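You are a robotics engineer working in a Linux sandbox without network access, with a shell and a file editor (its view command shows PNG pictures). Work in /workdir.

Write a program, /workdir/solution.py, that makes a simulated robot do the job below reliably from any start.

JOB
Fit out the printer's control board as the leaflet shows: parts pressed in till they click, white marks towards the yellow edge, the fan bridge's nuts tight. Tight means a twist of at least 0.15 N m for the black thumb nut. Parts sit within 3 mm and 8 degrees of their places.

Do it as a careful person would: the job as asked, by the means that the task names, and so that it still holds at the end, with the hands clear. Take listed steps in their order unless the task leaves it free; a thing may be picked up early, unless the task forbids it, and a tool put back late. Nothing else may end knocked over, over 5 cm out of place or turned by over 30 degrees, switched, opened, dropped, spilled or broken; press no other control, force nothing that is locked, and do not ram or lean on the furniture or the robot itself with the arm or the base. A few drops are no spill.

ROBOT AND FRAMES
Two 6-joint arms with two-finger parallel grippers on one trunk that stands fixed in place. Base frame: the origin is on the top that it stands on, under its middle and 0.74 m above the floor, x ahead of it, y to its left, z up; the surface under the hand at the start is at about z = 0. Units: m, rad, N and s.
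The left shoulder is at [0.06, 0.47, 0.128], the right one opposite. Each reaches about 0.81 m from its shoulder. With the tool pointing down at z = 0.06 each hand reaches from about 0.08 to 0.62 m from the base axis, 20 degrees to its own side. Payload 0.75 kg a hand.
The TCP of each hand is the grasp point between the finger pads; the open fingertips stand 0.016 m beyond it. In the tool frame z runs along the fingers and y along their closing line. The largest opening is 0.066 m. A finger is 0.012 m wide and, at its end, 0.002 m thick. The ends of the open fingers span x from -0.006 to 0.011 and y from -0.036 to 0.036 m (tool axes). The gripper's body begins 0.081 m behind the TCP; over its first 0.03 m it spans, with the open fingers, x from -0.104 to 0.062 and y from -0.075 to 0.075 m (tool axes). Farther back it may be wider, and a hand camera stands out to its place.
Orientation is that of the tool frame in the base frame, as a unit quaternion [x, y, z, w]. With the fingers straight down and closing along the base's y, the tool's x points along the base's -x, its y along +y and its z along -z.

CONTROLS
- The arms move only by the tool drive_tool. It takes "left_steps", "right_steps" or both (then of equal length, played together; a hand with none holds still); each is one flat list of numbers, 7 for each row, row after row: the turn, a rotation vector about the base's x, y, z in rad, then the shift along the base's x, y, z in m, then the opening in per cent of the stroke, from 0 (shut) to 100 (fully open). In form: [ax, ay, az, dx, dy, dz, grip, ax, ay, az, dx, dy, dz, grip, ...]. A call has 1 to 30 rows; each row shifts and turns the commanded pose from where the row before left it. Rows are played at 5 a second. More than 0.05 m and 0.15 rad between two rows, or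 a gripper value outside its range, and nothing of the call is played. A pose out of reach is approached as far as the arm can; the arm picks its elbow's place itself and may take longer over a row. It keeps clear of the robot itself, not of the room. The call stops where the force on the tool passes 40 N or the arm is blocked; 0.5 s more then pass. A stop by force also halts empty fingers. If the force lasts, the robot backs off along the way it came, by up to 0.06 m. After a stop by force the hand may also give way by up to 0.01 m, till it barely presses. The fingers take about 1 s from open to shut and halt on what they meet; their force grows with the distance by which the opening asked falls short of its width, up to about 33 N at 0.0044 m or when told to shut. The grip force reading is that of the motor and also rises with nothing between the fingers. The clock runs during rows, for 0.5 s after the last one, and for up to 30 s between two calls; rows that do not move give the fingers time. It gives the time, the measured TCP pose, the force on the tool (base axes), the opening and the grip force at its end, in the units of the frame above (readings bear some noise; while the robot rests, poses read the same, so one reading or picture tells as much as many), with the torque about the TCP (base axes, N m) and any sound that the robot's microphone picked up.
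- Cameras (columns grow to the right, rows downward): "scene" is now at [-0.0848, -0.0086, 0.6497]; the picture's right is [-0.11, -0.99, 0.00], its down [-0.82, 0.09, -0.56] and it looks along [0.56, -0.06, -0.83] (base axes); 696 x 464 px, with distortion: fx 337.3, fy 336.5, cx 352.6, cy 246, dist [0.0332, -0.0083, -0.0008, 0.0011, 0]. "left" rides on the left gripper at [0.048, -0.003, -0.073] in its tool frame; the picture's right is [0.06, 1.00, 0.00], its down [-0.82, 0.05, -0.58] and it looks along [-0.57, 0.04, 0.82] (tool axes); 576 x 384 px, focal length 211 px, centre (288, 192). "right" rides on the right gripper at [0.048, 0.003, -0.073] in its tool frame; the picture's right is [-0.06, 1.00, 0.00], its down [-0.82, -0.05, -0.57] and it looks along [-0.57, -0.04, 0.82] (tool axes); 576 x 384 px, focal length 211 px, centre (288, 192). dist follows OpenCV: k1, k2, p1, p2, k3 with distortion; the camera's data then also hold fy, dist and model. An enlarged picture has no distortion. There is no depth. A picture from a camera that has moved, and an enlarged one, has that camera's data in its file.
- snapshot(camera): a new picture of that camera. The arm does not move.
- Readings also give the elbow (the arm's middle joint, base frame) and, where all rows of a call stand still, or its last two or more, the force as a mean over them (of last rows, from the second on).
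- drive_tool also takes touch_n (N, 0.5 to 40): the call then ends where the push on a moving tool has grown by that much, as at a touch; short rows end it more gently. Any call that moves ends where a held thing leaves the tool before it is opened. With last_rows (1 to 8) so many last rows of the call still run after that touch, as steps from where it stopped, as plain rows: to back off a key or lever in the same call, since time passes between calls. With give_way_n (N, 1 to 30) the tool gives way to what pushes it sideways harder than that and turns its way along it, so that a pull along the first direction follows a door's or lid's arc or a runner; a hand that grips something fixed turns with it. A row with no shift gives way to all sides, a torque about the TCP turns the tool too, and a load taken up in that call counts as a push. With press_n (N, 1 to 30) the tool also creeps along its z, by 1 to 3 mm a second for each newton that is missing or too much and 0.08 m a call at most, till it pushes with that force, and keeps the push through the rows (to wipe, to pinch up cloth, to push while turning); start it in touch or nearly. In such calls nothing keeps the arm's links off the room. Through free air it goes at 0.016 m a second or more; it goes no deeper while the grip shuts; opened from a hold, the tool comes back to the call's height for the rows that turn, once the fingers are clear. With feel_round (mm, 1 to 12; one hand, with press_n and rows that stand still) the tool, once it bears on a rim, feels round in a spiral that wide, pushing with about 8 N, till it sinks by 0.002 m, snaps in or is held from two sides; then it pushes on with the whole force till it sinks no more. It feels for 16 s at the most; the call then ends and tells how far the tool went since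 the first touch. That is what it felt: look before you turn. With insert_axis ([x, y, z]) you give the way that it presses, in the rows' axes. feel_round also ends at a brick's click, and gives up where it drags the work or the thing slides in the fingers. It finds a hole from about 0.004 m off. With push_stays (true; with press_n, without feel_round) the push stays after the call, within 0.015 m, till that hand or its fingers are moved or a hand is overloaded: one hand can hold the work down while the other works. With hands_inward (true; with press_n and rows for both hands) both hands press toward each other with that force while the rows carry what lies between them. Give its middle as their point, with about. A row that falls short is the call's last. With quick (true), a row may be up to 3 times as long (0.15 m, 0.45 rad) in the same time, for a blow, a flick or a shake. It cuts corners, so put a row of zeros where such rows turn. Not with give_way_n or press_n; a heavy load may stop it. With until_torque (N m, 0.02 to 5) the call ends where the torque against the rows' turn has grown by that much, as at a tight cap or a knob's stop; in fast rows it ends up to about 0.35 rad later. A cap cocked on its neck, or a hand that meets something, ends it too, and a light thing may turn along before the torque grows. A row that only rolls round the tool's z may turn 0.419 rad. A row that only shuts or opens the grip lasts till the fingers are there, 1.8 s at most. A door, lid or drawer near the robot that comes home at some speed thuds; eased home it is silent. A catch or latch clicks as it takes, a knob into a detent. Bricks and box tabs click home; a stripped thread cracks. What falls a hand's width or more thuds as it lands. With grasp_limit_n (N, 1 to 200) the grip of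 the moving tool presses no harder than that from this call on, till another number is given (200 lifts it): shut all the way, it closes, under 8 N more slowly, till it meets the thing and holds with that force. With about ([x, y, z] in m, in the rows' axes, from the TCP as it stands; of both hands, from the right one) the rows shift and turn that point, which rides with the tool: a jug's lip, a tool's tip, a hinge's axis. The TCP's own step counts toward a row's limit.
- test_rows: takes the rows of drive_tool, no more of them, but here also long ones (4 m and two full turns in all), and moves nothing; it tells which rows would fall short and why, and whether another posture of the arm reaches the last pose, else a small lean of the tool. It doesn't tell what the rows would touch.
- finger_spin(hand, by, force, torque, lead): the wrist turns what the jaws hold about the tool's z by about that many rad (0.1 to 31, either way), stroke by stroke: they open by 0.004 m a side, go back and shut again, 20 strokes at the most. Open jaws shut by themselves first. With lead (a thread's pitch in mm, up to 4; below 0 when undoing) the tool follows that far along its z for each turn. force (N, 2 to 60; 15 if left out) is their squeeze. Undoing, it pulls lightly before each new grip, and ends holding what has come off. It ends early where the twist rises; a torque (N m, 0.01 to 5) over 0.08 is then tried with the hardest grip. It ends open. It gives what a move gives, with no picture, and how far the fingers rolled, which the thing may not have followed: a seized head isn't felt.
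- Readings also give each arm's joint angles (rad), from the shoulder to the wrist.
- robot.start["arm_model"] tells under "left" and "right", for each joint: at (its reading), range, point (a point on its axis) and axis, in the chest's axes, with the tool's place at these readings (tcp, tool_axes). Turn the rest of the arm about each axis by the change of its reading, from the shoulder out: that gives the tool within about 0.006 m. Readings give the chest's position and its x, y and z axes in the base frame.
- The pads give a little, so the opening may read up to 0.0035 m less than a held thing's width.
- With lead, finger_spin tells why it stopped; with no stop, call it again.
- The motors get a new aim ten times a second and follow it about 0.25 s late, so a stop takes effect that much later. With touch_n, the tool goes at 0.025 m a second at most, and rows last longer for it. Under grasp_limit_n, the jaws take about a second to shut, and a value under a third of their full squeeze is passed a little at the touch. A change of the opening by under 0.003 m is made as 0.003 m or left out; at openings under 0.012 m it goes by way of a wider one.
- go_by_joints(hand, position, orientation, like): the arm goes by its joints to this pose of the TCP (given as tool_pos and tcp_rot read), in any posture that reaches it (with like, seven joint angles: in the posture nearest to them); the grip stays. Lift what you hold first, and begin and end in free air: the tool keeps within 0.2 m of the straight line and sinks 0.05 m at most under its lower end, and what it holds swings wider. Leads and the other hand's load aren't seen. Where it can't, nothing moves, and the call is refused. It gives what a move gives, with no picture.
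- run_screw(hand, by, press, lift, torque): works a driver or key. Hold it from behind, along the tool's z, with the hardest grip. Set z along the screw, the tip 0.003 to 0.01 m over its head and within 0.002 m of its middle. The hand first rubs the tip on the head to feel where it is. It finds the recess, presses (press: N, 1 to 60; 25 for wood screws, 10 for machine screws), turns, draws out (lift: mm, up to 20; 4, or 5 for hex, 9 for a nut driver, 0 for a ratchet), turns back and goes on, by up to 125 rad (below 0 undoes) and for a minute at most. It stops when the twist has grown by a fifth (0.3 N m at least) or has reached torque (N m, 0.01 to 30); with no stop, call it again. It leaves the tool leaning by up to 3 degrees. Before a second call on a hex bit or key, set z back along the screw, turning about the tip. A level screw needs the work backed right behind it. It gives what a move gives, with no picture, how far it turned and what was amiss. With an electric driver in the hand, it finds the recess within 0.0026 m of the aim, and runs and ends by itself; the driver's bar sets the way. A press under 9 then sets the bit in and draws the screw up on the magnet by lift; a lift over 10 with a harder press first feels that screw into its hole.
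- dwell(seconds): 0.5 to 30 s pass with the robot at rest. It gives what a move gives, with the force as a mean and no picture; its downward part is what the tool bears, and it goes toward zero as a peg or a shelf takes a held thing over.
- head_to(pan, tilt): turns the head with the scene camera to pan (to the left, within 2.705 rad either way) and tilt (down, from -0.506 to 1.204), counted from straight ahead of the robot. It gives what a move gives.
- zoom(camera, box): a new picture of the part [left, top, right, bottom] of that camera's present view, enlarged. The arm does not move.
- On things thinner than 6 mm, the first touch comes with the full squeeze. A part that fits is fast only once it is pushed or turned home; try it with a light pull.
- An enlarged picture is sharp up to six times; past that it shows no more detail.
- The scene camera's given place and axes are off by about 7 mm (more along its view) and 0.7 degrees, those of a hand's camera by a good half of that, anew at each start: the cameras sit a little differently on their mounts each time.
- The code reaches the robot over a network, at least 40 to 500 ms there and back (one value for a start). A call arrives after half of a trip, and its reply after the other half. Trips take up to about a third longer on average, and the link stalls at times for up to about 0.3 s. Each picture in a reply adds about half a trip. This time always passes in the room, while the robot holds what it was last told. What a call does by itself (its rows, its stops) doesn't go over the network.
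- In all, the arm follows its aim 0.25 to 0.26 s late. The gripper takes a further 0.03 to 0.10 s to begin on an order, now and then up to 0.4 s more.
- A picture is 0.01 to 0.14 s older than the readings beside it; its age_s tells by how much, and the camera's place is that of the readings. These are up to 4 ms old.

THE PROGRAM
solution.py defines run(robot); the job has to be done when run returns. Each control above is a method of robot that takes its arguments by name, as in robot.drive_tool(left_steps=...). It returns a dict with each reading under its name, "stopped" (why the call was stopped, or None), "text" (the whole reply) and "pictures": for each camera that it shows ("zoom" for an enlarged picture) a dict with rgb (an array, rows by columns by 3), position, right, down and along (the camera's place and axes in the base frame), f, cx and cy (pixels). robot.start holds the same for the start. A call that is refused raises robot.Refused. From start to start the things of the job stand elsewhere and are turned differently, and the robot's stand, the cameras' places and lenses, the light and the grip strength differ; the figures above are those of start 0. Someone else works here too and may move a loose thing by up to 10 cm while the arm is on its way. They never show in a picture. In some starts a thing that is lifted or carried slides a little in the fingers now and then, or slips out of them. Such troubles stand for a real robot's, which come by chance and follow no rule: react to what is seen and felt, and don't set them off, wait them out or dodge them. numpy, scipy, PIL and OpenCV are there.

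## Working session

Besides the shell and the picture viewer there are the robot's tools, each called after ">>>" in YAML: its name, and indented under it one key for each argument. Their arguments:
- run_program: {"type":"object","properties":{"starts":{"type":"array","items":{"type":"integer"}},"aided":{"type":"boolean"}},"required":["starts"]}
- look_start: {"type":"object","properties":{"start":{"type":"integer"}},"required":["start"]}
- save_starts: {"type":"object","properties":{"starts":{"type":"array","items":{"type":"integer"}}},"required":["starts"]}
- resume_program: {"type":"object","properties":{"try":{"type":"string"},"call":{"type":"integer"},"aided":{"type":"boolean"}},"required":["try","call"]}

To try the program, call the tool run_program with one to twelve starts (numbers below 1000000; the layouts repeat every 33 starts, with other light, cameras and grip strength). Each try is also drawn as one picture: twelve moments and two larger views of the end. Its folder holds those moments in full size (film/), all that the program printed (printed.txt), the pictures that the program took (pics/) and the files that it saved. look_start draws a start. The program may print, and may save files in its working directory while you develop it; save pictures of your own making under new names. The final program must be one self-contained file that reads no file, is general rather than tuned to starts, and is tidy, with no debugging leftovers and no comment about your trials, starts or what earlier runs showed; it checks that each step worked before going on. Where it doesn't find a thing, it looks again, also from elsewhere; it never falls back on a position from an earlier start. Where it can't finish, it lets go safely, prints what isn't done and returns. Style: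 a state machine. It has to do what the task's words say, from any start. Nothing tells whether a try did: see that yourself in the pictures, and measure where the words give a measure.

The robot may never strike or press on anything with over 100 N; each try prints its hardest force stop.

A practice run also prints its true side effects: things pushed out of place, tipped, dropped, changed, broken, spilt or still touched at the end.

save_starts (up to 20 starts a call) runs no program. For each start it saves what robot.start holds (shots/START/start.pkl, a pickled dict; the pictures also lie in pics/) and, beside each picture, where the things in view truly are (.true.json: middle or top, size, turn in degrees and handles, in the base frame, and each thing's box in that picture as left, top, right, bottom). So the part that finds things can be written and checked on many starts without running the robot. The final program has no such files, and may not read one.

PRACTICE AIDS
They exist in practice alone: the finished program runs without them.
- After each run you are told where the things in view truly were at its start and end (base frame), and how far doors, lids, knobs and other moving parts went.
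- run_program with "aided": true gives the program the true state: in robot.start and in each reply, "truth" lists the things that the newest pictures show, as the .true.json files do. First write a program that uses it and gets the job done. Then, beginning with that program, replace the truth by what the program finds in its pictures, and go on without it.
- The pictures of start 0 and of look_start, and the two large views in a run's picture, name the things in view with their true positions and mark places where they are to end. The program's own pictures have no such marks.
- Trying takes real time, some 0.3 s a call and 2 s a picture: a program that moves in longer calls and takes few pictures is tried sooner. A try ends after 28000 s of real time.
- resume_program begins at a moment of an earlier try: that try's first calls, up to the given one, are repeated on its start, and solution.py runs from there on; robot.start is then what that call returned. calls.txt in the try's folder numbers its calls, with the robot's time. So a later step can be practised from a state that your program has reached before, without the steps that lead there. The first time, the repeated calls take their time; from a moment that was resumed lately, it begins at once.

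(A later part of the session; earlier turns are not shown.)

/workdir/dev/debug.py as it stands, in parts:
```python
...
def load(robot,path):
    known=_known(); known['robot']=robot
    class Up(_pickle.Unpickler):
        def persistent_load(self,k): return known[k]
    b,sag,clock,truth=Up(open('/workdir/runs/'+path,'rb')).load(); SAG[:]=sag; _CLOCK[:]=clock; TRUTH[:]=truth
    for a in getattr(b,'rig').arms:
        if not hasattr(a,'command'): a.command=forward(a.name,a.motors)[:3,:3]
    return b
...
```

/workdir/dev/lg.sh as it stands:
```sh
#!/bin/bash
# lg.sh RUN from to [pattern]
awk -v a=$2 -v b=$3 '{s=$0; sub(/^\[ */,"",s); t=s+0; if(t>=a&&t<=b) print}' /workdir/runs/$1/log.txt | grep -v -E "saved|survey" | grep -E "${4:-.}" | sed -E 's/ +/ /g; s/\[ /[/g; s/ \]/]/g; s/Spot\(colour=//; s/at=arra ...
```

```bash
cd /workdir && cat src/75_finder.py
```

```text
# ---------------------------------------------------------------------------------------------
# Finding parts
# ---------------------------------------------------------------------------------------------

KINDS = list(dict.fromkeys(kind for kind, _ in PLAN))


def usual_area(kind):
    """About how much of its own colour a part shows."""
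    if kind is BRIDGE:
        return 1500.0
    size = kind.body.solids[0][0].max(0) - kind.body.solids[0][0].min(0)
    return max(250.0, 0.6 * float(size @ np.roll(size, 1)))


def sighted(kind, camera, fit):
    """A part that is known from this one fit."""
    seen, covariance, _ = fit.weighed(fit.pose, doubt(0.1, 5) ** 2, kind.shape.middle)
    return Part(kind, camera.pose @ seen, covariance + doubt(0.7 * DEG, 1.3) ** 2)


class Finder:
    """Seeks patches of colour with all cameras, and recognises them from close by."""

    def __init__(self, bench):
        self.bench, self.rig, self.room = bench, bench.rig, bench.room
        self.dismissed = []

    def scan(self, camera, picture):
        """Brings the patches up to date from a picture."""
        bench = self.bench
        known = [(MAST, np.eye(4)), (BASES, np.eye(4)), (LEAFLET, bench.leaflet), (FITTINGS, bench.board)] + bench.mounted()
        known += [(part.kind.body, part.pose) for part in bench.parts if part.holder is not None]
        known += [thing for arm in self.rig.arms for thing in arm.fingers() + [(PALM, arm.tool)] * (arm is not camera)]
        for spot in find_spots(picture, known, bench.board):
            same = [old for old in bench.spots if old.colour == spot.colour and norm(old.at - spot.at) < 22]
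            explained = any(part.kind.body.distance(carry(inverse(part.pose), spot.at)) < 12 for part in bench.parts)
            if not explained and all(old.area < 1.5 * spot.area for old in same):
                bench.spots = [old for old in bench.spots if old not in same] + [spot]

    def survey(self):
        """Looks over the whole bench with the scene camera."""
        for arm in self.rig.arms:
            self.bench.park(arm)
        self.bench.spots = []
        for x, y in itertools.product((170, 450), (-460, -155, 155, 460)):
            self.scan(self.rig.scene, self.rig.scene.close_up(around((x, y, 10), (165, 175, 30))))

    def look_at(self, target, distances, slope=57 * DEG, earlier=()):
        """Brings a hand's camera to look at a point, from another side than earlier cameras. Returns that arm, or None."""
        for arm in sorted(self.rig.arms, key=lambda arm: norm(SHOULDERS[arm.name] - target)):
            if arm.load is not None:
                continue
            self.bench.make_way(arm)
            postures = self.bench.viewpoints(arm, target, distances, 2500)
            if len(postures):
                eyes = (forward(arm.name, postures) @ arm.mount)[:, :3, 3] - target
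                cost = 0.5 * np.abs(postures - arm.joints).max(1) + ((np.arcsin(unit(eyes)[:, 2]) - slope) / (12 * DEG)) ** 2
                cost += (np.linalg.norm(eyes, axis=1) - distances[0]) / 60
                for camera in earlier:
                    cost += 12 * np.maximum(0, unit(eyes) @ unit(camera[:3, 3] - target) - 0.7)
                arm.grip = FULL_OPENING
                self.room.travel(arm, postures[cost.argmin()])
                return arm
        return None

    def look_around(self, target):
        arm = self.look_at(target, (230, 300), 65 * DEG)
        if arm is not None:
            self.scan(arm, arm.snapshot())

    def examine(self, spot):
        """Looks closely at a patch, from up to three sides, and notes the part that it is, if any."""
        bench = self.bench
        bench.spots.remove(spot)
        wanted = [kind for kind in KINDS if kind.colour == spot.colour and kind is not BRIDGE
                  and sum(kind is k for k, _ in PLAN) > sum(kind is k for k, _ in bench.fitted)]
        at, cameras, best = spot.at, [], None
        for attempt in range(3):
            arm = self.look_at(at, (125, 220), earlier=cameras)
            if arm is None:
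                break
            cameras.append(arm.pose)
            found = self.identify(arm, wanted, at, best)
            if found is not None:
                part, fit = found
                agreed = best is not None and best.kind is part.kind and norm(best.middle - part.middle) < 5 and min(
                    angle_between(best.pose @ S @ F, part.pose) for S in part.kind.symmetry for F in (np.eye(4), part.kind.flip)
                    if F is not None) < 10 * DEG
                if agreed or fit.edges > 0.7 and fit.colour > 0.6:
                    return self.note(part)
                best, at = part, np.r_[part.middle[:2], at[2]]
            elif best is None and (attempt or spot.area < 100):
                break
        self.dismissed.append(spot)

    def identify(self, arm, kinds, at, guess):
        """The part of one of these kinds that the hand's camera shows near a point, and its fit; or None."""
        bench, size = self.bench, max(kind.shape.radius for kind in kinds)
        picture = arm.close_up(around(at, size + 18))
        near, area = patch_near(picture, kinds[0].colour, carry(inverse(arm.pose), at), size + 18)
        if area < 10:
            return None
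        near = self.on_bench(picture, near, at[2])
        picture = arm.close_up(around(carry(arm.pose, near), size + 2))
        hidden = bench.covers(arm, kinds)
        fits = [(kind, locate(picture, kind, near, hidden)) for kind in kinds]
        if guess is not None:
            matcher = Matcher(picture, guess.kind.shape, near, hidden)
            fits.append((guess.kind, matcher.track(inverse(arm.pose) @ guess.pose, doubt(0.08, 3))))
        fits = [(kind, fit) for kind, fit in fits if fit.good and fit.score > 60 and fit.seen > 2.5 * kind.shape.radius
                and -12 < bench.afloat(kind, arm.pose @ fit.pose) < 8]
        if not fits:
            return None
        kind, fit = max(fits, key=lambda pair: pair[1].score)
        return sighted(kind, arm, fit), fit

    def on_bench(self, picture, near, height):
        """Moves a point along its line of sight to the height at which a part's middle would be there."""
        at = on_plane(picture, picture.project(near), height)
        if height < 30:
            on_mat = MAT.distance(carry(inverse(self.bench.mat), (*at[:2], 4))) < 0
            at = on_plane(picture, picture.project(near), 18 if on_mat else 10)
        return carry(inverse(picture.camera), at)

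    def note(self, part):
        bench, to_part = self.bench, inverse(part.pose)
        bench.parts = [old for old in bench.parts if norm(old.middle - part.middle) > 15] + [part]
        bench.spots = [spot for spot in bench.spots if part.kind.body.distance(carry(to_part, spot.at)) > 10]

    def examine_bridge(self, spot):
        """Fits the bridge, in any direction, to a patch that may be one of its fans or both."""
        bench = self.bench
        bench.spots.remove(spot)
        self.dismissed.append(spot)
        arm = self.look_at(spot.at, (220, 280), 68 * DEG)
        if arm is None:
            return
        picture = arm.close_up(around(spot.at, (150, 150, 20)))
        matcher, fits = Matcher(picture, BRIDGE.shape, None, bench.covers(arm, spot)), []
        heights = [spot.at[2]] + [BOARD_HEIGHT + 30, BOARD_HEIGHT + 48] * over_board(bench.board, spot.at)
        for height, angle, fan in itertools.product(heights, np.arange(0, np.pi, 12 * DEG), (-30, 0, 30)):
            middle = self.on_bench(picture, carry(inverse(arm.pose), spot.at), height)
            T = pose(arm.pose[:3, :3].T @ spin(2, angle), middle) @ shift((0, fan, -10))
            fits.append((matcher.cues.scorer(T, matcher.sight(T, 150, 200))(np.zeros((1, 6)), middle, 2.0)[0], T))
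        fits = [matcher.track(T, doubt(0.07, 5)) for _, T in sorted(fits, key=lambda pair: -pair[0])[:4]]
        fit = max(fits, key=lambda fit: fit.score)
        if fit.good and fit.seen > 300:
            self.dismissed.remove(spot)
            self.note(sighted(BRIDGE, arm, fit))

    def looks(self, near):
        """Ever wider searches for patches."""
        if near is not None:
            yield self.look_around(near)
        yield None
        for _ in range(2):
            yield self.survey()
            board = self.bench.board
            places = [carry(board, (x, y, 10 - BOARD_HEIGHT)) for x, y in ((125, 90), (125, -90), (0, 170), (0, -170))]
            places += [carry(board, 10 * Z)] + [np.array([x, side * y, 10.0]) for side in (-1, 1)
                                                for x, y in ((130, 120), (170, 330), (400, 330), (560, 330), (400, 570), (170, 620))]
            for place in places if near is None else sorted(places, key=lambda place: norm(place - near)):
                yield self.look_around(place)
            self.dismissed = []

    def find(self, kind, near=None):
        """A loose part of this kind; `near` is where one was last seen."""
        bench = self.bench

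        def known():
            return [part for part in bench.parts if part.kind is kind]

        def odds(spot):
            away = norm(spot.at - (bench.board[:3, 3] if near is None else near))
            unlikely = away / 200 if near is not None else max(0.0, away - 450) / 200 + 1.5 * over_board(bench.board, spot.at)
            return abs(np.log(spot.area / usual_area(kind))) + unlikely

        if known():
            return known()[0]
        for count, _ in enumerate(self.looks(near)):
            for _ in range(4):
                spots = [spot for spot in bench.spots if spot.colour == kind.colour and odds(spot) < 1.5 + 0.5 * count
                         and not any(old.colour == spot.colour and norm(old.at - spot.at) < 15 for old in self.dismissed)]
                if not spots:
                    break
                (self.examine_bridge if kind is BRIDGE else self.examine)(min(spots, key=odds))
                if known():
                    return known()[0]
        raise Trouble(f"no {kind.name} is to be found")
```

```bash
cd /workdir && cat src/70_survey.py
```

```text
# ---------------------------------------------------------------------------------------------
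# Looking at the bench
# ---------------------------------------------------------------------------------------------

MAT_COLOUR = np.array([0.64, 0.71, 0.77])


def in_view(camera, things):
    """Shapes with poses in the base frame, as poses in a camera's frame."""
    return [(shape, inverse(camera.pose) @ place) for shape, place in things]


def around(point, reach):
    """Corners of a flat box about a point."""
    return point + reach * np.array(list(itertools.product((-1, 1), (-1, 1), (-0.6, 0.6))))


@dataclass(eq=False)
class Part:
    kind: Kind
    place: np.ndarray       # its pose in the base frame or, while it is held, in the tool's
    covariance: np.ndarray  # of that pose, in its own axes about its middle
    holder: Arm = None
    sure: float = 0.0       # evidence that it is this way round, and not flipped

    @property
    def pose(self):
        return self.place if self.holder is None else self.holder.tool @ self.place

    @pose.setter
    def pose(self, value):
        self.place = value if self.holder is None else inverse(self.holder.tool) @ value

    @property
    def middle(self):
        return carry(self.pose, self.kind.shape.middle)

    def loosen(self, angle, distance):
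        """Allows for its having moved by so much."""
        self.covariance = self.covariance + doubt(angle, distance) ** 2

    def flip(self):
        axes = twice(self.kind.flip)
        self.place, self.covariance, self.sure = self.place @ self.kind.flip, axes.T @ self.covariance @ axes, -self.sure

    def pinch(self, arm, place):
        """An arm has taken it; the fingers have centred it and turned it into their line."""
        kept = twice(place).T @ np.diag([0, 1, 0, 1, 0, 1]) @ twice(place)
        self.place, self.covariance, self.holder, arm.load = place, kept @ self.covariance @ kept.T, arm, self
        self.loosen(2 * DEG, 0.5)


class Bench:
    """What is known of the board and of the parts about it."""

    def __init__(self, robot):
        self.rig = Rig(robot)
        self.room = Room(self.rig)
        self.calibration = None
        self.mat = self.leaflet = None  # their poses; the mat's frame is the board's where that first stood
        self.parts = []     # loose and held parts that have been recognised
        self.fitted = []    # kinds, with their poses in the board's frame
        self.spots = []     # patches that have not been looked at closely

    @property
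    def board(self):
        return self.calibration.board

    def mounted(self):
        """The fitted parts, as shapes with poses."""
        return [(kind.body, self.board @ seat) for kind, seat in self.fitted]

    def covers(self, camera, subject=None, astray=np.eye(4)):
        """What may hide a part from a camera or, with no part given, the board. The other hand may be `astray`."""
        things = [(shape, place if arm is camera else astray @ place) for arm in self.rig.arms for shape, place in arm.fingers()]
        things += self.mounted()
        things += [(PALM, arm.tool) for arm in self.rig.arms if arm is not camera]
        things += [(part.kind.body, part.pose) for part in self.parts if part is not subject and part.holder is not None]
        if subject is not None and self.calibration is not None:
            things += [(BOARD_BODY, self.board @ shift(-1.5 * Z)), (HOLDERS, self.mat)]
        return in_view(camera, things)

    def floors(self):
        return [(TABLE, self.mat @ shift(-BOARD_HEIGHT * Z)), (MAT, self.mat)]

    def afloat(self, kind, place, floors=None):
        """How far a part at this pose would be from what it could rest on; below zero it would sink in."""
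        corners = carry(place, kind.shape.hull)
        floors = floors or self.floors() + [(BOARD_BODY, self.board)] + self.mounted()
        return float(min(shape.distance(carry(inverse(T), corners)).min() for shape, T in floors))

    def park(self, arm):
        if np.abs(arm.joints - arm.home).max() > 0.1:
            self.room.travel(arm, arm.home)

    def make_way(self, arm):
        """Takes the other arm out of this one's way."""
        self.park(self.rig.other(arm))

    def balance(self, camera, picture):
        """Sets a camera's white from the mat beside the board."""
        spots = np.array([(x, side * y, 8 - BOARD_HEIGHT) for x in range(-130, 131, 20) for y in range(150, 351, 20) for side in (-1, 1)])
        spots = carry(inverse(picture.camera) @ self.board, spots)
        u, v = picture.project(spots[picture.shows(spots)]).astype(int).T
        colours = cv2.blur(picture.rgb, (3, 3))[v, u]
        colours = colours[colours.sum(1) >= np.percentile(colours.sum(1), 50)] if len(colours) > 30 else []
        if len(colours):
            camera.white = camera.white * np.median(colours, 0) / MAT_COLOUR

    def spot_board(self):
        """Finds the board with the scene camera, among the green patches in view."""
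        scene = self.rig.scene
        overview = scene.snapshot()
        green = (colour_maps(overview.rgb)[COLOURS.index("board")] > 0.5).astype("u1")
        _, _, stats, middles = cv2.connectedComponentsWithStats(cv2.morphologyEx(green, cv2.MORPH_CLOSE, np.ones((5, 5))))
        yellow = cv2.dilate(colour_maps(overview.rgb)[COLOURS.index("gold")], np.ones((5, 5)))
        patches = [(np.sum(yellow[top:top + height + 5, left:left + width] > 0.5) / area, middle)
                   for (left, top, width, height, area), middle in zip(stats[1:], middles[1:]) if area > 800]
        for (_, middle), angle in itertools.product(sorted(patches, key=lambda patch: -patch[0])[:4], (0, -8 * DEG, 8 * DEG)):
            guess = pose(spin(2, angle), on_plane(overview, middle, BOARD_HEIGHT))
            picture = scene.close_up(carry(guess, BOARD.hull * 1.25))
            fit = Matcher(picture, BOARD, None).track(inverse(scene.pose) @ guess, doubt(0.04, 10), tries=5, enough=0.5)
            if fit.edges > 0.4:
                seen = scene.pose @ fit.pose
                return overview, fit, pose(spin(2, np.arctan2(seen[1, 0], seen[0, 0])), (*seen[:2, 3], BOARD_HEIGHT))
        raise Trouble("the board is not in view")

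    def find_board(self):
        overview, fit, self.mat = self.spot_board()
        self.calibration = Calibration(self.rig, self.mat)
        self.calibration.see_board(self.rig.scene, fit, BOARD.middle)
        self.balance(self.rig.scene, overview)
        self.find_leaflet()

    def follow_board(self):
        """Looks whether the board has been shifted, and where to."""
        for arm in self.rig.arms:
            self.park(arm)
        _, fit, level = self.spot_board()
        if norm(gap(self.board, level)[3:5]) > 2 or angle_between(self.board, level) > 1 * DEG:
            self.calibration.board = shift((*(level - self.board)[:2, 3], 0)) @ self.board
            self.calibration.allow_board_shift(20)
            self.calibration.see_board(self.rig.scene, fit, BOARD.middle)
            self.room.furnish(self.board, self.leaflet)

    def note_board(self, seen, pivot):
        """Follows the board where the work on it has shifted it a little."""
        step = gap(self.board, seen, pivot) * (0, 0, 0.4, 0.7, 0.7, 0)
        if norm(step[3:]) > 1.2:
            self.calibration.board = nudge(step, carry(self.board, pivot)) @ self.board
            self.room.furnish(self.board, self.leaflet)

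    def find_leaflet(self):
        """Finds the foot of the leaflet, which stands behind the board."""
        picture = self.rig.scene.snapshot()
        grid = np.stack(np.meshgrid(np.arange(150.0, 330, 2), np.arange(-500.0, 500, 2), [-BOARD_HEIGHT]), -1)[:, :, 0]
        pixels = picture.project(carry(inverse(picture.camera) @ self.board, grid)).astype("f")
        _, saturation, value = cv2.split(cv2.cvtColor(cv2.remap(picture.rgb, pixels, None, cv2.INTER_LINEAR), cv2.COLOR_RGB2HSV))
        white = cv2.morphologyEx(((saturation < 0.14) & (value > 0.6)).astype("u1"), cv2.MORPH_OPEN, np.ones((3, 3)))
        count, labels, stats, _ = cv2.connectedComponentsWithStats(white)
        if count < 2 or stats[1:, 4].max() < 2000:
            raise Trouble("the leaflet is not in view")
        sheet = grid[labels == 1 + stats[1:, 4].argmax()]
        foot = np.percentile(sheet[:, 0], 1)
        across = sheet[sheet[:, 0] < foot + 25, 1]
        self.leaflet = self.board @ shift((foot - 2, (across.min() + across.max()) / 2, -BOARD_HEIGHT))
        self.room.furnish(self.board, self.leaflet)

    def see_board(self, camera, picture, pivot=BOARD.middle):
        """Fits the board to a picture and learns from it. Returns the fit, or None."""
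        fit = Matcher(picture, BOARD, None, self.covers(camera)).track(
            inverse(camera.pose) @ self.board, 1.5 * self.calibration.spread(camera, pivot), pivot, tries=4, enough=0.5)
        if fit.edges < 0.4 or fit.seen < 150:
            return None
        self.calibration.see_board(camera, fit, pivot)
        self.room.furnish(self.board, self.leaflet)
        return fit

    def see_fingers(self, arm):
        """Learns from the fingertips where the hand's camera sits."""
        tips, expected = finger_ends(arm.opening), inverse(arm.mount)
        picture = arm.close_up(carry(arm.tool, [(x, y * (arm.opening / 2 + 18), z) for x, z in ((16, 20), (-10, -5)) for y in (-1, 1)]))
        fit = Matcher(picture, tips, carry(expected, TIP)).track(expected, doubt(0.008, 2.5), TIP, tries=4, enough=0.4)
        if fit.edges > 0.25:
            self.calibration.see_fingers(arm, fit)

    def viewpoints(self, arm, target, distances, count=600):
        """Random postures in which the hand's camera sees a point just above its fingers."""
        up, bearing = np.arcsin(RANDOM.uniform(np.sin(38 * DEG), 1, count)), RANDOM.uniform(-np.pi, np.pi, count)
        eyes = shift(target) @ np.tile(np.eye(4), (count, 1, 1))
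        eyes[:, :3, :3] = spin(2, bearing) @ spin(1, np.pi / 2 + up) @ spin(2, RANDOM.uniform(-np.pi, np.pi, count))
        eyes[:, :3, 3] -= eyes[:, :3, 2] * RANDOM.uniform(*distances, (count, 1))
        tools = eyes @ pose(spin(0, -24 * DEG)) @ inverse(arm.mount)
        postures = backward(arm.name, tools)
        postures = postures[(leeway(postures) > 0.1) & (postures[:, 2] > 0.5) & (postures[:, 4] > 0.65)]
        postures = postures[self.room.clearance(arm, postures) > 25]
        eyes, clear = (forward(arm.name, postures) @ arm.mount)[:, :3, 3], np.ones(len(postures), bool)
        for shape, place in ((BOARD_BODY, self.board), (LEAFLET, self.leaflet), (BASES, np.eye(4))):
            start = carry(inverse(place), target)
            clear &= shape.cast(start, carry(inverse(place), eyes) - start)[0] > 1
        return postures[clear] if clear.any() else postures

    def calibrate(self, arm):
        """Looks at the board from several postures, to learn how the arm truly stands."""
        arm.grip, seen = FULL_OPENING, 0
        for attempt in range(12):
            postures = self.viewpoints(arm, carry(self.board, 10 * Z), (170, 420))
            postures = postures[np.argsort(np.abs(postures - arm.joints).max(1))[:60]]
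            merit = [self.calibration.gain(arm, joints) - 0.5 * np.abs(joints - arm.joints).max() for joints in postures]
            self.room.travel(arm, postures[np.argmax(merit)])
            if attempt == 0:
                self.balance(arm, arm.snapshot())
            seen += self.see_board(arm, arm.close_up(carry(self.board, BOARD.hull * 1.15))) is not None
            if seen == 6:
                self.park(arm)
                for opening in (60, 22):
                    self.rig.set_grip(arm, opening)
                    self.see_fingers(arm)
                self.mat = self.board
                return
        raise Trouble(f"the {arm.name} camera does not find the board")

    def watch(self, camera, part, angle, distance, picture=None, astray=np.eye(4)):
        """Looks at a part that may have moved by so much, and brings its pose up to date. Says whether it was seen."""
        shape = part.kind.shape
        if picture is None:
            picture = camera.close_up(around(part.middle, shape.radius + 2 * distance))
        expected = inverse(camera.pose) @ part.pose
        matcher = Matcher(picture, shape, carry(expected, shape.middle), self.covers(camera, part, astray), 8 + 2 * distance)
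        fit = matcher.track(expected, doubt(angle, distance))
        if part.kind.flip is not None and part.sure < 150 and fit.fair:
            flipped = matcher.track(fit.pose @ part.kind.flip, doubt(0.03, 0.7), tries=1)
            part.sure += fit.score - flipped.score
            if part.sure < 0:
                part.flip()
                fit, expected = flipped, expected @ part.kind.flip
        if not fit.fair:
            return False
        still, moved = (fit.weighed(expected, part.covariance + doubt(share * angle, share * distance) ** 2, shape.middle)
                        for share in (0.2, 2.0))
        if moved[2] > still[2] + 2:
            seen, part.covariance, _ = moved
        elif camera is part.holder:  # a look from the same side tells nothing new of the distance
            seen, part.covariance, _ = fit.weighed(expected, part.covariance + doubt(0.2 * angle, 0.2 * distance) ** 2, shape.middle, 0.04)
        else:
            seen, part.covariance, _ = still
        part.pose = camera.pose @ seen
        return True

    def ground(self, part):
        """Draws a loose part's pose towards what it rests on."""
        height, up = self.afloat(part.kind, part.pose, self.floors()), np.r_[0, 0, 0, part.pose[2, :3]]
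        variance = up @ part.covariance @ up + 1.0
        if height ** 2 < 9 * variance:
            gain = part.covariance @ up / variance
            part.place = part.place @ nudge(-gain * height, part.kind.shape.middle)
            part.covariance = part.covariance - np.outer(gain, gain) * variance

    def compare_hands(self, part, taker):
        """Sees the other hand's fingers beside a held part, and gives the part the pose that it has for that hand.

        Returns that correction."""
        giver, tips, spread = part.holder, finger_ends(taker.opening), doubt(0.012, 2.0)
        picture = giver.close_up(np.vstack([carry(taker.tool, (tips.hull + tips.hull.clip((-2, -99, 16), (8, 99, 16))) / 2),
                                            around(part.middle, part.kind.shape.radius)]))
        self.watch(giver, part, 0.05, 1.0, picture)
        seen, covariance = inverse(giver.pose) @ taker.tool, spread ** 2
        hidden = in_view(giver, giver.fingers() + [(part.kind.body, part.pose)])
        fit = Matcher(picture, tips, carry(seen, TIP), hidden).track(seen, spread, TIP, enough=0.45)
        if fit.edges > 0.33:
            seen, covariance, _ = fit.weighed(seen, covariance, TIP, 0.02)
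        held = inverse(giver.pose @ seen) @ part.pose
        carried = twice(held).T @ lever(carry(held, part.kind.shape.middle) - TIP)
        part.pose, part.covariance = taker.tool @ held, part.covariance + carried @ covariance @ carried.T
        part.loosen(0.5 * DEG, 0.3)
        return taker.tool @ inverse(giver.pose @ seen)
```

```bash
cd /workdir && for s in 0 12 17 24 32; do echo "== $s"; grep -E "roll 0.05|STATE (tighten|check_nut)" runs/031_start$s/log.txt | sed -E 's/.*STATE (tighten|check_nut).*/\n\1:/; s/.* T ([-0-9.]+) .*/\1/' | tr '\n' ' '; echo; grep -A3 "STATE check_nut" runs/031_start$s/log.txt | grep placed | cut -c1-120; done; W=175 dev/lg.sh 031_start32 90 215 "STATE|sight|push|sits|placed|TROUBLE|watch|grip"
```

```text
== 0
 tighten: 0.14 0.20 0.16 0.25 0.23 0.27 0.28  check_nut:  tighten: 0.20 0.21 0.27 0.25 0.33 0.33  check_nut: 
[ 428 #237]   placed e 0.61 [   1.15   -0.01 -149.77] [-1.05 -0.25  3.68] board [291.72   1.82]
[ 612 #345]   placed e 0.87 [  -2.14    2.03 -147.75] [-0.4   0.91  1.84] board [291.37  -0.5 ]
== 12
 tighten: 0.21 0.26 0.32  check_nut:  tighten: 0.20 0.20 0.17 0.22 0.24 0.25 0.27 0.33  check_nut: 
[ 299 #210]   placed e 0.67 [   2.41    0.71 -140.37] [ 1.06 -0.42  1.64] board [349.39 -96.67]
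[ 459 #328]   placed e 0.63 [  -0.02   -1.9  -142.14] [ 0.06 -0.69  1.75] board [345.85 -98.48]
== 17
 tighten: 0.17 0.13 0.19 0.24 0.22 0.29 0.30  check_nut:  tighten: 0.11 0.17 0.16 0.24 0.27 0.29  check_nut: 
[ 364 #240]   placed e 0.84 [   2.53    0.31 -139.58] [0.53 0.73 2.03] board [336.92 100.19]
[ 591 #391]   placed e 0.90 [   0.53    0.96 -132.76] [ 0.39 -0.47  2.15] board [333.39  98.76]
== 24
 tighten: 0.17 0.20 0.29 0.30  check_nut:  tighten: 0.19 0.25 0.28 0.32  check_nut: 
[ 424 #258]   placed e 0.65 [  -1.69    0.65 -128.56] [-0.64 -0.06  2.18] board [326.01 -96.1 ]
[ 602 #370]   placed e 0.76 [   2.67   -0.49 -134.49] [ 0.58 -0.77  1.4 ] board [320.83 -99.11]
== 32
 tighten: 0.08 0.11 0.13 0.15 0.05 0.09 0.06 0.07 0.09 0.10 0.07 0.05  tighten: 0.19 0.23 0.28 0.35  check_nut:  tighten: 0.14 0.31 0.29  check_nut: 
[ 359 #250]   placed e 0.72 [  -1.78    0.06 -124.95] [-0.2  0.   2.1] board [337.3  -98.19]
[ 508 #356]   placed e 0.90 [  -1.67   -1.73 -134.19] [-0.14 -0.46  1.77] board [ 332.87 -101.27]
[94 #57] watch left fan bridge OK e 0.87 c 0.97 seen 672 sure 0 turned 0.2 side 0.4 depth 0.1 (raw +0.0 0.0deg) sd 1.0
[100 #63] grip left 0.0 -> 39.1
[102 #64] STATE inspect fan bridge cpu 6
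[102 #65] watch left fan bridge OK e 0.82 c 0.96 seen 594 sure 0 turned 0.1 side 0.5 depth -0.0 (raw +0.2 0.0deg) sd 1.0
[102 #65] STATE lay_bridge fan bridge cpu 6
[108 #68] watch left fan bridge OK e 0.84 c 0.99 seen 594 sure 0 turned 0.1 side 0.0 depth 0.0 (raw +0.0 0.0deg) sd 1.0
[108 #68] sight e 0.79 seen 750 board off [0.02 0.02 0.07] [-0.31 0.29 -0.89] => turn [0.41 0.53 -0.06] end [1.17 1.46 16.46]
[117 #77] push 4 F [-1.42 -1.14 0.9] turn [1.08 -0.14 -0.09] end [-1.13 0.75 1.97] open 39.1
[119 #78] push 4 F [4.96 -9.72 10.2] turn [0.83 -0.6 -0.23] end [-0.72 1.13 1.07] open 39.1
[120 #79] push 4 F [6.09 -10.76 10.16] turn [0.52 -0.76 -0.2] end [-0.76 0.99 1.19] open 39.1
[120 #80] watch left fan bridge OK e 0.80 c 0.97 seen 587 sure 0 turned 0.5 side 0.2 depth 0.1 (raw -0.2 0.3deg) sd 1.0
[120 #80] sight e 0.74 seen 808 board off [-0.02 0.05 0.02] [-0.14 0.44 -0.9] => turn [0.04 -0.74 -0.05] end [-0.94 0.59 1.35]
[122 #82] grip left 47.3 -> 47.0
[125 #84] STATE check_bridge fan bridge cpu 6
[125 #85] watch left fan bridge OK e 0.80 c 0.99 seen 757 sure 0 turned 0.9 side 1.5 depth 0.4 (raw +1.1 0.1deg) sd 0.9
[125 #85] placed e 0.71 [-0.16 0.12 -0.11] [-0.63 1.87 2.83] board [338.62 -98.58]
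[125 #85] sits [-0.16 0.12 -0.11] [-0.63 1.87 2.83]
[125 #85] TROUBLE the fan bridge sits askew
[125 #85] STATE recover fan bridge cpu 7
[127 #87] STATE pick fan bridge cpu 7
[139 #91] watch right fan bridge OK e 0.87 c 0.98 seen 800 sure 0 turned 0.4 side 1.1 depth 0.3 (raw +0.1 0.0deg) sd 1.0
[144 #95] grip right 0.0 -> 39.1
[146 #96] STATE inspect fan bridge cpu 7
[146 #97] watch right fan bridge OK e 0.80 c 1.00 seen 766 sure 0 turned 0.3 side 0.6 depth -0.0 (raw +0.1 0.0deg) sd 1.1
[146 #97] STATE lay_bridge fan bridge cpu 7
[154 #100] watch right fan bridge OK e 0.80 c 0.99 seen 765 sure 0 turned 0.6 side 0.0 depth 0.0 (raw -0.0 0.3deg) sd 1.1
[154 #100] sight e 0.80 seen 944 board off [-0.12 -0.07 0.16] [0.15 -0.12 -0.12] => turn [-0.31 -0.8 -0.25] end [-0.19 0.28 19.69]
[163 #108] push 4 F [0.91 0.29 1.16] turn [0.19 -0.47 0.04] end [0.85 -0.23 9.14] open 39.1
[164 #109] push 4 F [2.16 2.13 1.3] turn [0.27 -0.55 -0.06] end [0.81 0.98 4.25] open 39.1
[165 #110] push 4 F [2.72 3.52 8.49] turn [0.19 -0.31 -0.08] end [1.02 0.95 1.23] open 39.1
[166 #111] push 4 F [1.81 2.85 11.65] turn [-0.05 -0.06 -0.01] end [0.91 0.96 1.08] open 39.1
[166 #112] watch right fan bridge OK e 0.81 c 0.99 seen 758 sure 0 turned 0.3 side 0.0 depth 0.0 (raw -0.0 0.3deg) sd 1.1
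[166 #112] sight e 0.73 seen 991 board off [-0. -0.24 0.1] [0.1 -0.04 -0.1] => turn [0.09 -0.55 0.] end [0.92 1.04 1.06]
[170 #114] grip right 47.3 -> 47.0
[173 #116] STATE check_bridge fan bridge cpu 7
[173 #117] watch right fan bridge OK e 0.92 c 0.99 seen 841 sure 0 turned 0.2 side 0.2 depth 0.1 (raw +0.1 0.0deg) sd 0.9
[173 #117] placed e 0.83 [-0.04 -0.36 -0.07] [0.88 1.1 1.13] board [338.62 -98.58]
[173 #117] sits [-0.04 -0.36 -0.07] [0.88 1.1 1.13]
[173 #117] STATE begin_part thumb nut cpu 8
[173 #117] STATE find thumb nut cpu 8
[199 #131] STATE pick thumb nut cpu 10
[209 #134] watch right thumb nut OK e 0.53 c 1.00 seen 189 sure 87 turned 0.4 side 0.7 depth -0.1 (raw -0.1 0.1deg) sd 0.9
[213 #138] grip right 0.0 -> 22.9
```

```bash
cd /workdir && W=165 dev/lg.sh 031_start24 135 260 "STATE|TROUBLE|watch|grip|grasp|settled|afloat|reply" | head -40;  W=165 dev/lg.sh 031_start17 100 900 "TROUBLE|grasp|locate thumb"
```

```text
[135 #84] grip left 47.3 -> 47.1
[139 #86] STATE check_bridge fan bridge cpu 6
[139 #87] watch left fan bridge OK e 0.75 c 0.99 seen 755 sure 0 turned 2.2 side 0.3 depth 0.1 (raw +0.2 0.2deg) sd 0.9
[139 #87] STATE begin_part thumb nut cpu 7
[139 #87] STATE find thumb nut cpu 7
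[161 #97] STATE pick thumb nut cpu 9
[161 #97] first grasp right z [-0.95 -0.31 0.] y [0. 0. -1.] tip [4.83 -5.16 7.] w 14.0 c 0.38 lean 1 slant 0
[168 #100] watch right thumb nut OK e 0.55 c 1.00 seen 115 sure 2 turned 0.9 side 0.6 depth -0.2 (raw -0.1 0.3deg) sd 1.0
[168 #100] afloat 1.0 -> 0.5
[169 #101] settled True [0.14 0.23 0.08 -0.07 -0.36 0.13]
[174 #105] settled False [-0.26 -0.03 0.08 0.71 -0.74 -2.57]
[175 #106] grip right 0.0 -> 11.9
[176 #107] reply drive_tool stopped in row 3 (right hand): the held thing left the tool; the commanded pose is now the measured one stopped in row 3 (right hand): th
[176 #107] TROUBLE stopped in row 3 (right hand): the held thing left the tool; the commanded pose is now the measured one
[176 #107] STATE recover thumb nut cpu 9
[178 #109] STATE inspect thumb nut cpu 9
[178 #109] TROUBLE the thumb nut has slipped out
[178 #109] STATE recover thumb nut cpu 9
[180 #111] STATE find thumb nut cpu 9
[198 #122] STATE pick thumb nut cpu 12
[198 #122] first grasp right z [0.57 -0.42 -0.71] y [-0.59 -0.81 0.] tip [0.7 -0.51 5.44] w 23.8 c 0.22 lean 12 slant 0
[209 #126] watch right thumb nut OK e 0.55 c 0.98 seen 195 sure 57 turned 0.9 side 0.4 depth -0.9 (raw -0.1 0.4deg) sd 1.0
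[209 #126] afloat -1.5 -> -0.8
[209 #126] settled True [0.25 -0.65 -0.45 -0.84 -0.27 -1.78]
[214 #130] settled True [-0.29 0.13 -0.63 0.47 0.26 -0.53]
[215 #131] grip right 0.0 -> 22.8
[218 #132] STATE inspect thumb nut cpu 13
[218 #133] watch right thumb nut OK e 0.64 c 0.96 seen 173 sure 120 turned 1.9 side 0.2 depth 0.0 (raw +0.3 0.3deg) sd 0.9
[218 #133] next grasp (5.0) z [0.7 0.51 0.5] y [0.59 -0.81 0.] tip [2.62 1.9 4.47] w 23.8 c 3.98 | held z [0.59 -0.39 -0.71] y [-0.57 -0.82 -0.02] tip [0.72 -0.27 6.
[218 #133] STATE hand_over thumb nut cpu 13
[231 #137] watch right thumb nut OK e 0.61 c 0.96 seen 163 sure 194 turned 0.9 side 0.0 depth 0.0 (raw +0.3 0.7deg) sd 0.9
[231 #138] watch left thumb nut OK e 0.53 c 0.93 seen 72 sure 194 turned 1.4 side 2.0 depth -0.3 (raw -0.4 0.7deg) sd 0.6
[234 #140] settled False [-0.1 -0.13 0.15 -1.21 0.39 0.03]
[235 #141] settled True [0.31 0.05 -0.15 -0.59 0.55 -0.38]
[236 #142] grip left 0.0 -> 22.3
[237 #143] grip right 33.0 -> 32.8
[240 #144] STATE inspect thumb nut cpu 13
[240 #145] watch left thumb nut OK e 0.59 c 0.95 seen 105 sure 194 turned 1.6 side 0.1 depth -0.1 (raw -1.2 0.2deg) sd 0.8
[240 #145] next grasp (3.8) z [-0.08 0.25 -0.97] y [-0.95 -0.31 0.] tip [-0.11 0.34 4.97] w 23.8 c 2.83 | held z [0.7 0.5 0.5] y [0.57 -0.82 0.02] tip [2.7 1.88 3.79
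[240 #145] STATE hand_over thumb nut cpu 13
[130 #87] locate thumb nut e 0.16 c 1.00 seen 112 score 69 [217.46 270.97 22.14] tilt 111
[136 #90] locate thumb nut e 0.36 c 0.96 seen 112 score 445 [237.54 258.01 36.4] tilt 92
[140 #93] locate thumb nut e 0.33 c 0.99 seen 117 score 400 [235.45 281.03 43.68] tilt 95
[145 #96] locate thumb nut e 0.26 c 0.94 seen 184 score 312 [229.65 508.26 9.09] tilt 88
[152 #100] locate thumb nut e 0.59 c 0.99 seen 220 score 633 [387.2 -224.06 18.87] tilt 1
[157 #103] locate thumb nut e 0.58 c 0.99 seen 208 score 670 [387.63 -223.47 18.89] tilt 1
[161 #106] locate thumb nut e 0.58 c 0.99 seen 212 score 650 [387.09 -224.12 18.4] tilt 2
[161 #106] first grasp right z [0. 0. -1.] y [0. 1. 0.] tip [0. 0. 4.1] w 23.8 c 0.07 lean 1 slant 0
[178 #118] next grasp (8.0) None | held z [-0.03 -0. -1.] y [0.03 1. -0.] tip [-1.05 0.07 3.85] w 23.9 c 0.00
[192 #125] TROUBLE the thumb nut had to be set down
[200 #132] locate thumb nut e 0.52 c 0.95 seen 218 score 533 [128.06 -8.1 8.69] tilt 1
[206 #135] locate thumb nut e 0.63 c 0.93 seen 189 score 497 [128.41 -7.84 8.79] tilt 2
[211 #138] locate thumb nut e 0.25 c 0.76 seen 106 score 85 [144.47 -15.22 26.44] tilt 57
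[211 #138] first grasp left z [-0. 0. -1.] y [-0.59 -0.81 0.] tip [2.59 -1.88 4.1] w 23.8 c 0.11 lean 2 slant 0
[233 #148] next grasp (0.3) None | held z [0.02 -0. -1.] y [-0.6 -0.8 -0.01] tip [3.74 -2.54 3.34] w 23.9 c 0.00
[375 #245] locate thumb nut e 0.56 c 0.99 seen 215 score 640 [416.33 -49.54 19.39] tilt 1
[378 #248] locate thumb nut e 0.17 c 0.92 seen 127 score -22 [409.05 -40.02 24.88] tilt 122
[378 #248] first grasp right z [0. 0. -1.] y [-0.95 0.31 0.] tip [0. 0. 4.1] w 23.8 c 0.12 lean 1 slant 0
[392 #257] next grasp (8.0) None | held z [-0.01 -0.04 -1.] y [-0.96 0.28 -0.] tip [-0.09 -0.05 4.45] w 23.9 c 0.00
[406 #264] TROUBLE the thumb nut had to be set down
[423 #272] locate thumb nut e 0.62 c 0.95 seen 214 score 583 [151.62 3.39 8.73] tilt 1
[430 #275] locate thumb nut e 0.61 c 0.96 seen 194 score 587 [152.33 2.99 8.07] tilt 1
[430 #275] first grasp left z [0.08 0.25 -0.97] y [-0.95 0.31 0.] tip [0.11 0.34 4.97] w 23.8 c 0.19 lean 15 slant 0
[446 #286] next grasp (2.5) None | held z [0.08 0.24 -0.97] y [-0.95 0.3 -0.01] tip [0.18 0.23 4.87] w 23.9 c 0.00
```

```bash
cd /workdir && f=$(ls shots/1/pics/*scene*.true.json | head -1); python3 -c "
import json,sys
d=json.load(open('$f')); print(type(d)); 
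for t in (d if isinstance(d,list) else d.get('things',d))[:3]: print(t)
print(len(d))"; sed -n '/^PLAN/,/^$/p' src/35_things.py; cat dev/ed.py; cat dev/build.py
```

```text
<class 'dict'>
{'name': 'fan bridge', 'centre': [0.453, 0.27, 0.016], 'size': [0.216, 0.046, 0.015], 'yaw': 110.0, 'tilt': 0, 'foot_top_z': [0.008, 0.023], 'box': [142, 156, 250, 206]}
{'name': 'blue driver module', 'centre': [0.374, 0.331, 0.008], 'size': [0.016, 0.022, 0.023], 'yaw': -167.0, 'tilt': 96, 'foot_top_z': [-0.001, 0.016], 'box': [155, 206, 169, 221]}
{'name': 'blue driver module', 'centre': [0.283, 0.372, 0.012], 'size': [0.016, 0.022, 0.023], 'yaw': 160.0, 'tilt': 180, 'foot_top_z': [0.0, 0.023], 'box': [121, 247, 138, 260]}
2
PLAN = ([(DRIVERS[colour], (44, y, 8.34)) for colour, y in zip(("blue", "blue", "gold", "gold", "red"), range(64, -65, -32))]
        + [(PROCESSOR, (0, 48, 7.91)), (WIRELESS, (0, -3, 7.91))]
        + [(STICK, (0, 92, 8.64)), (RELAY, (0, -44, 9.67)), (RELAY, (0, -81, 9.67))]
        + [(kind, (-44, y, 8.59)) for kind, y in zip(FUSES, (90, 68, 46))]
        + [(kind, (-44, y, 9.13)) for kind, y in ((GREEN_BLOCK, 16), (GREEN_BLOCK, -13), (ORANGE_BLOCK, -47), (ORANGE_BLOCK, -84))]
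        + [(BRIDGE, (44, 0, 33))] + [(NUT, post + 4 * Z) for post in POSTS])

def sub(path, old, new):
    path='/workdir/'+path; s=open(path).read(); assert s.count(old)==1, (path, s.count(old), old[:70]); open(path,'w').write(s.replace(old,new))
def between(path, start, end, new):
    path='/workdir/'+path; s=open(path).read(); assert s.count(start)==1, (path, s.count(start), start[:70]); a=s.index(start); b=s.index(end,a+1) if end else len(s); open(path,'w').write(s[:a]+new+s[b:])
import sys,glob
src='\n\n'.join(open(f).read() for f in sorted(glob.glob('/workdir/src/*.py')))
for f in sys.argv[1:]: src+='\n\n'+open('/workdir/dev/%s.py'%f).read()
compile(src,'solution.py','exec'); open('/workdir/solution.py','w').write(src); print(src.count('\n'),'lines')
```

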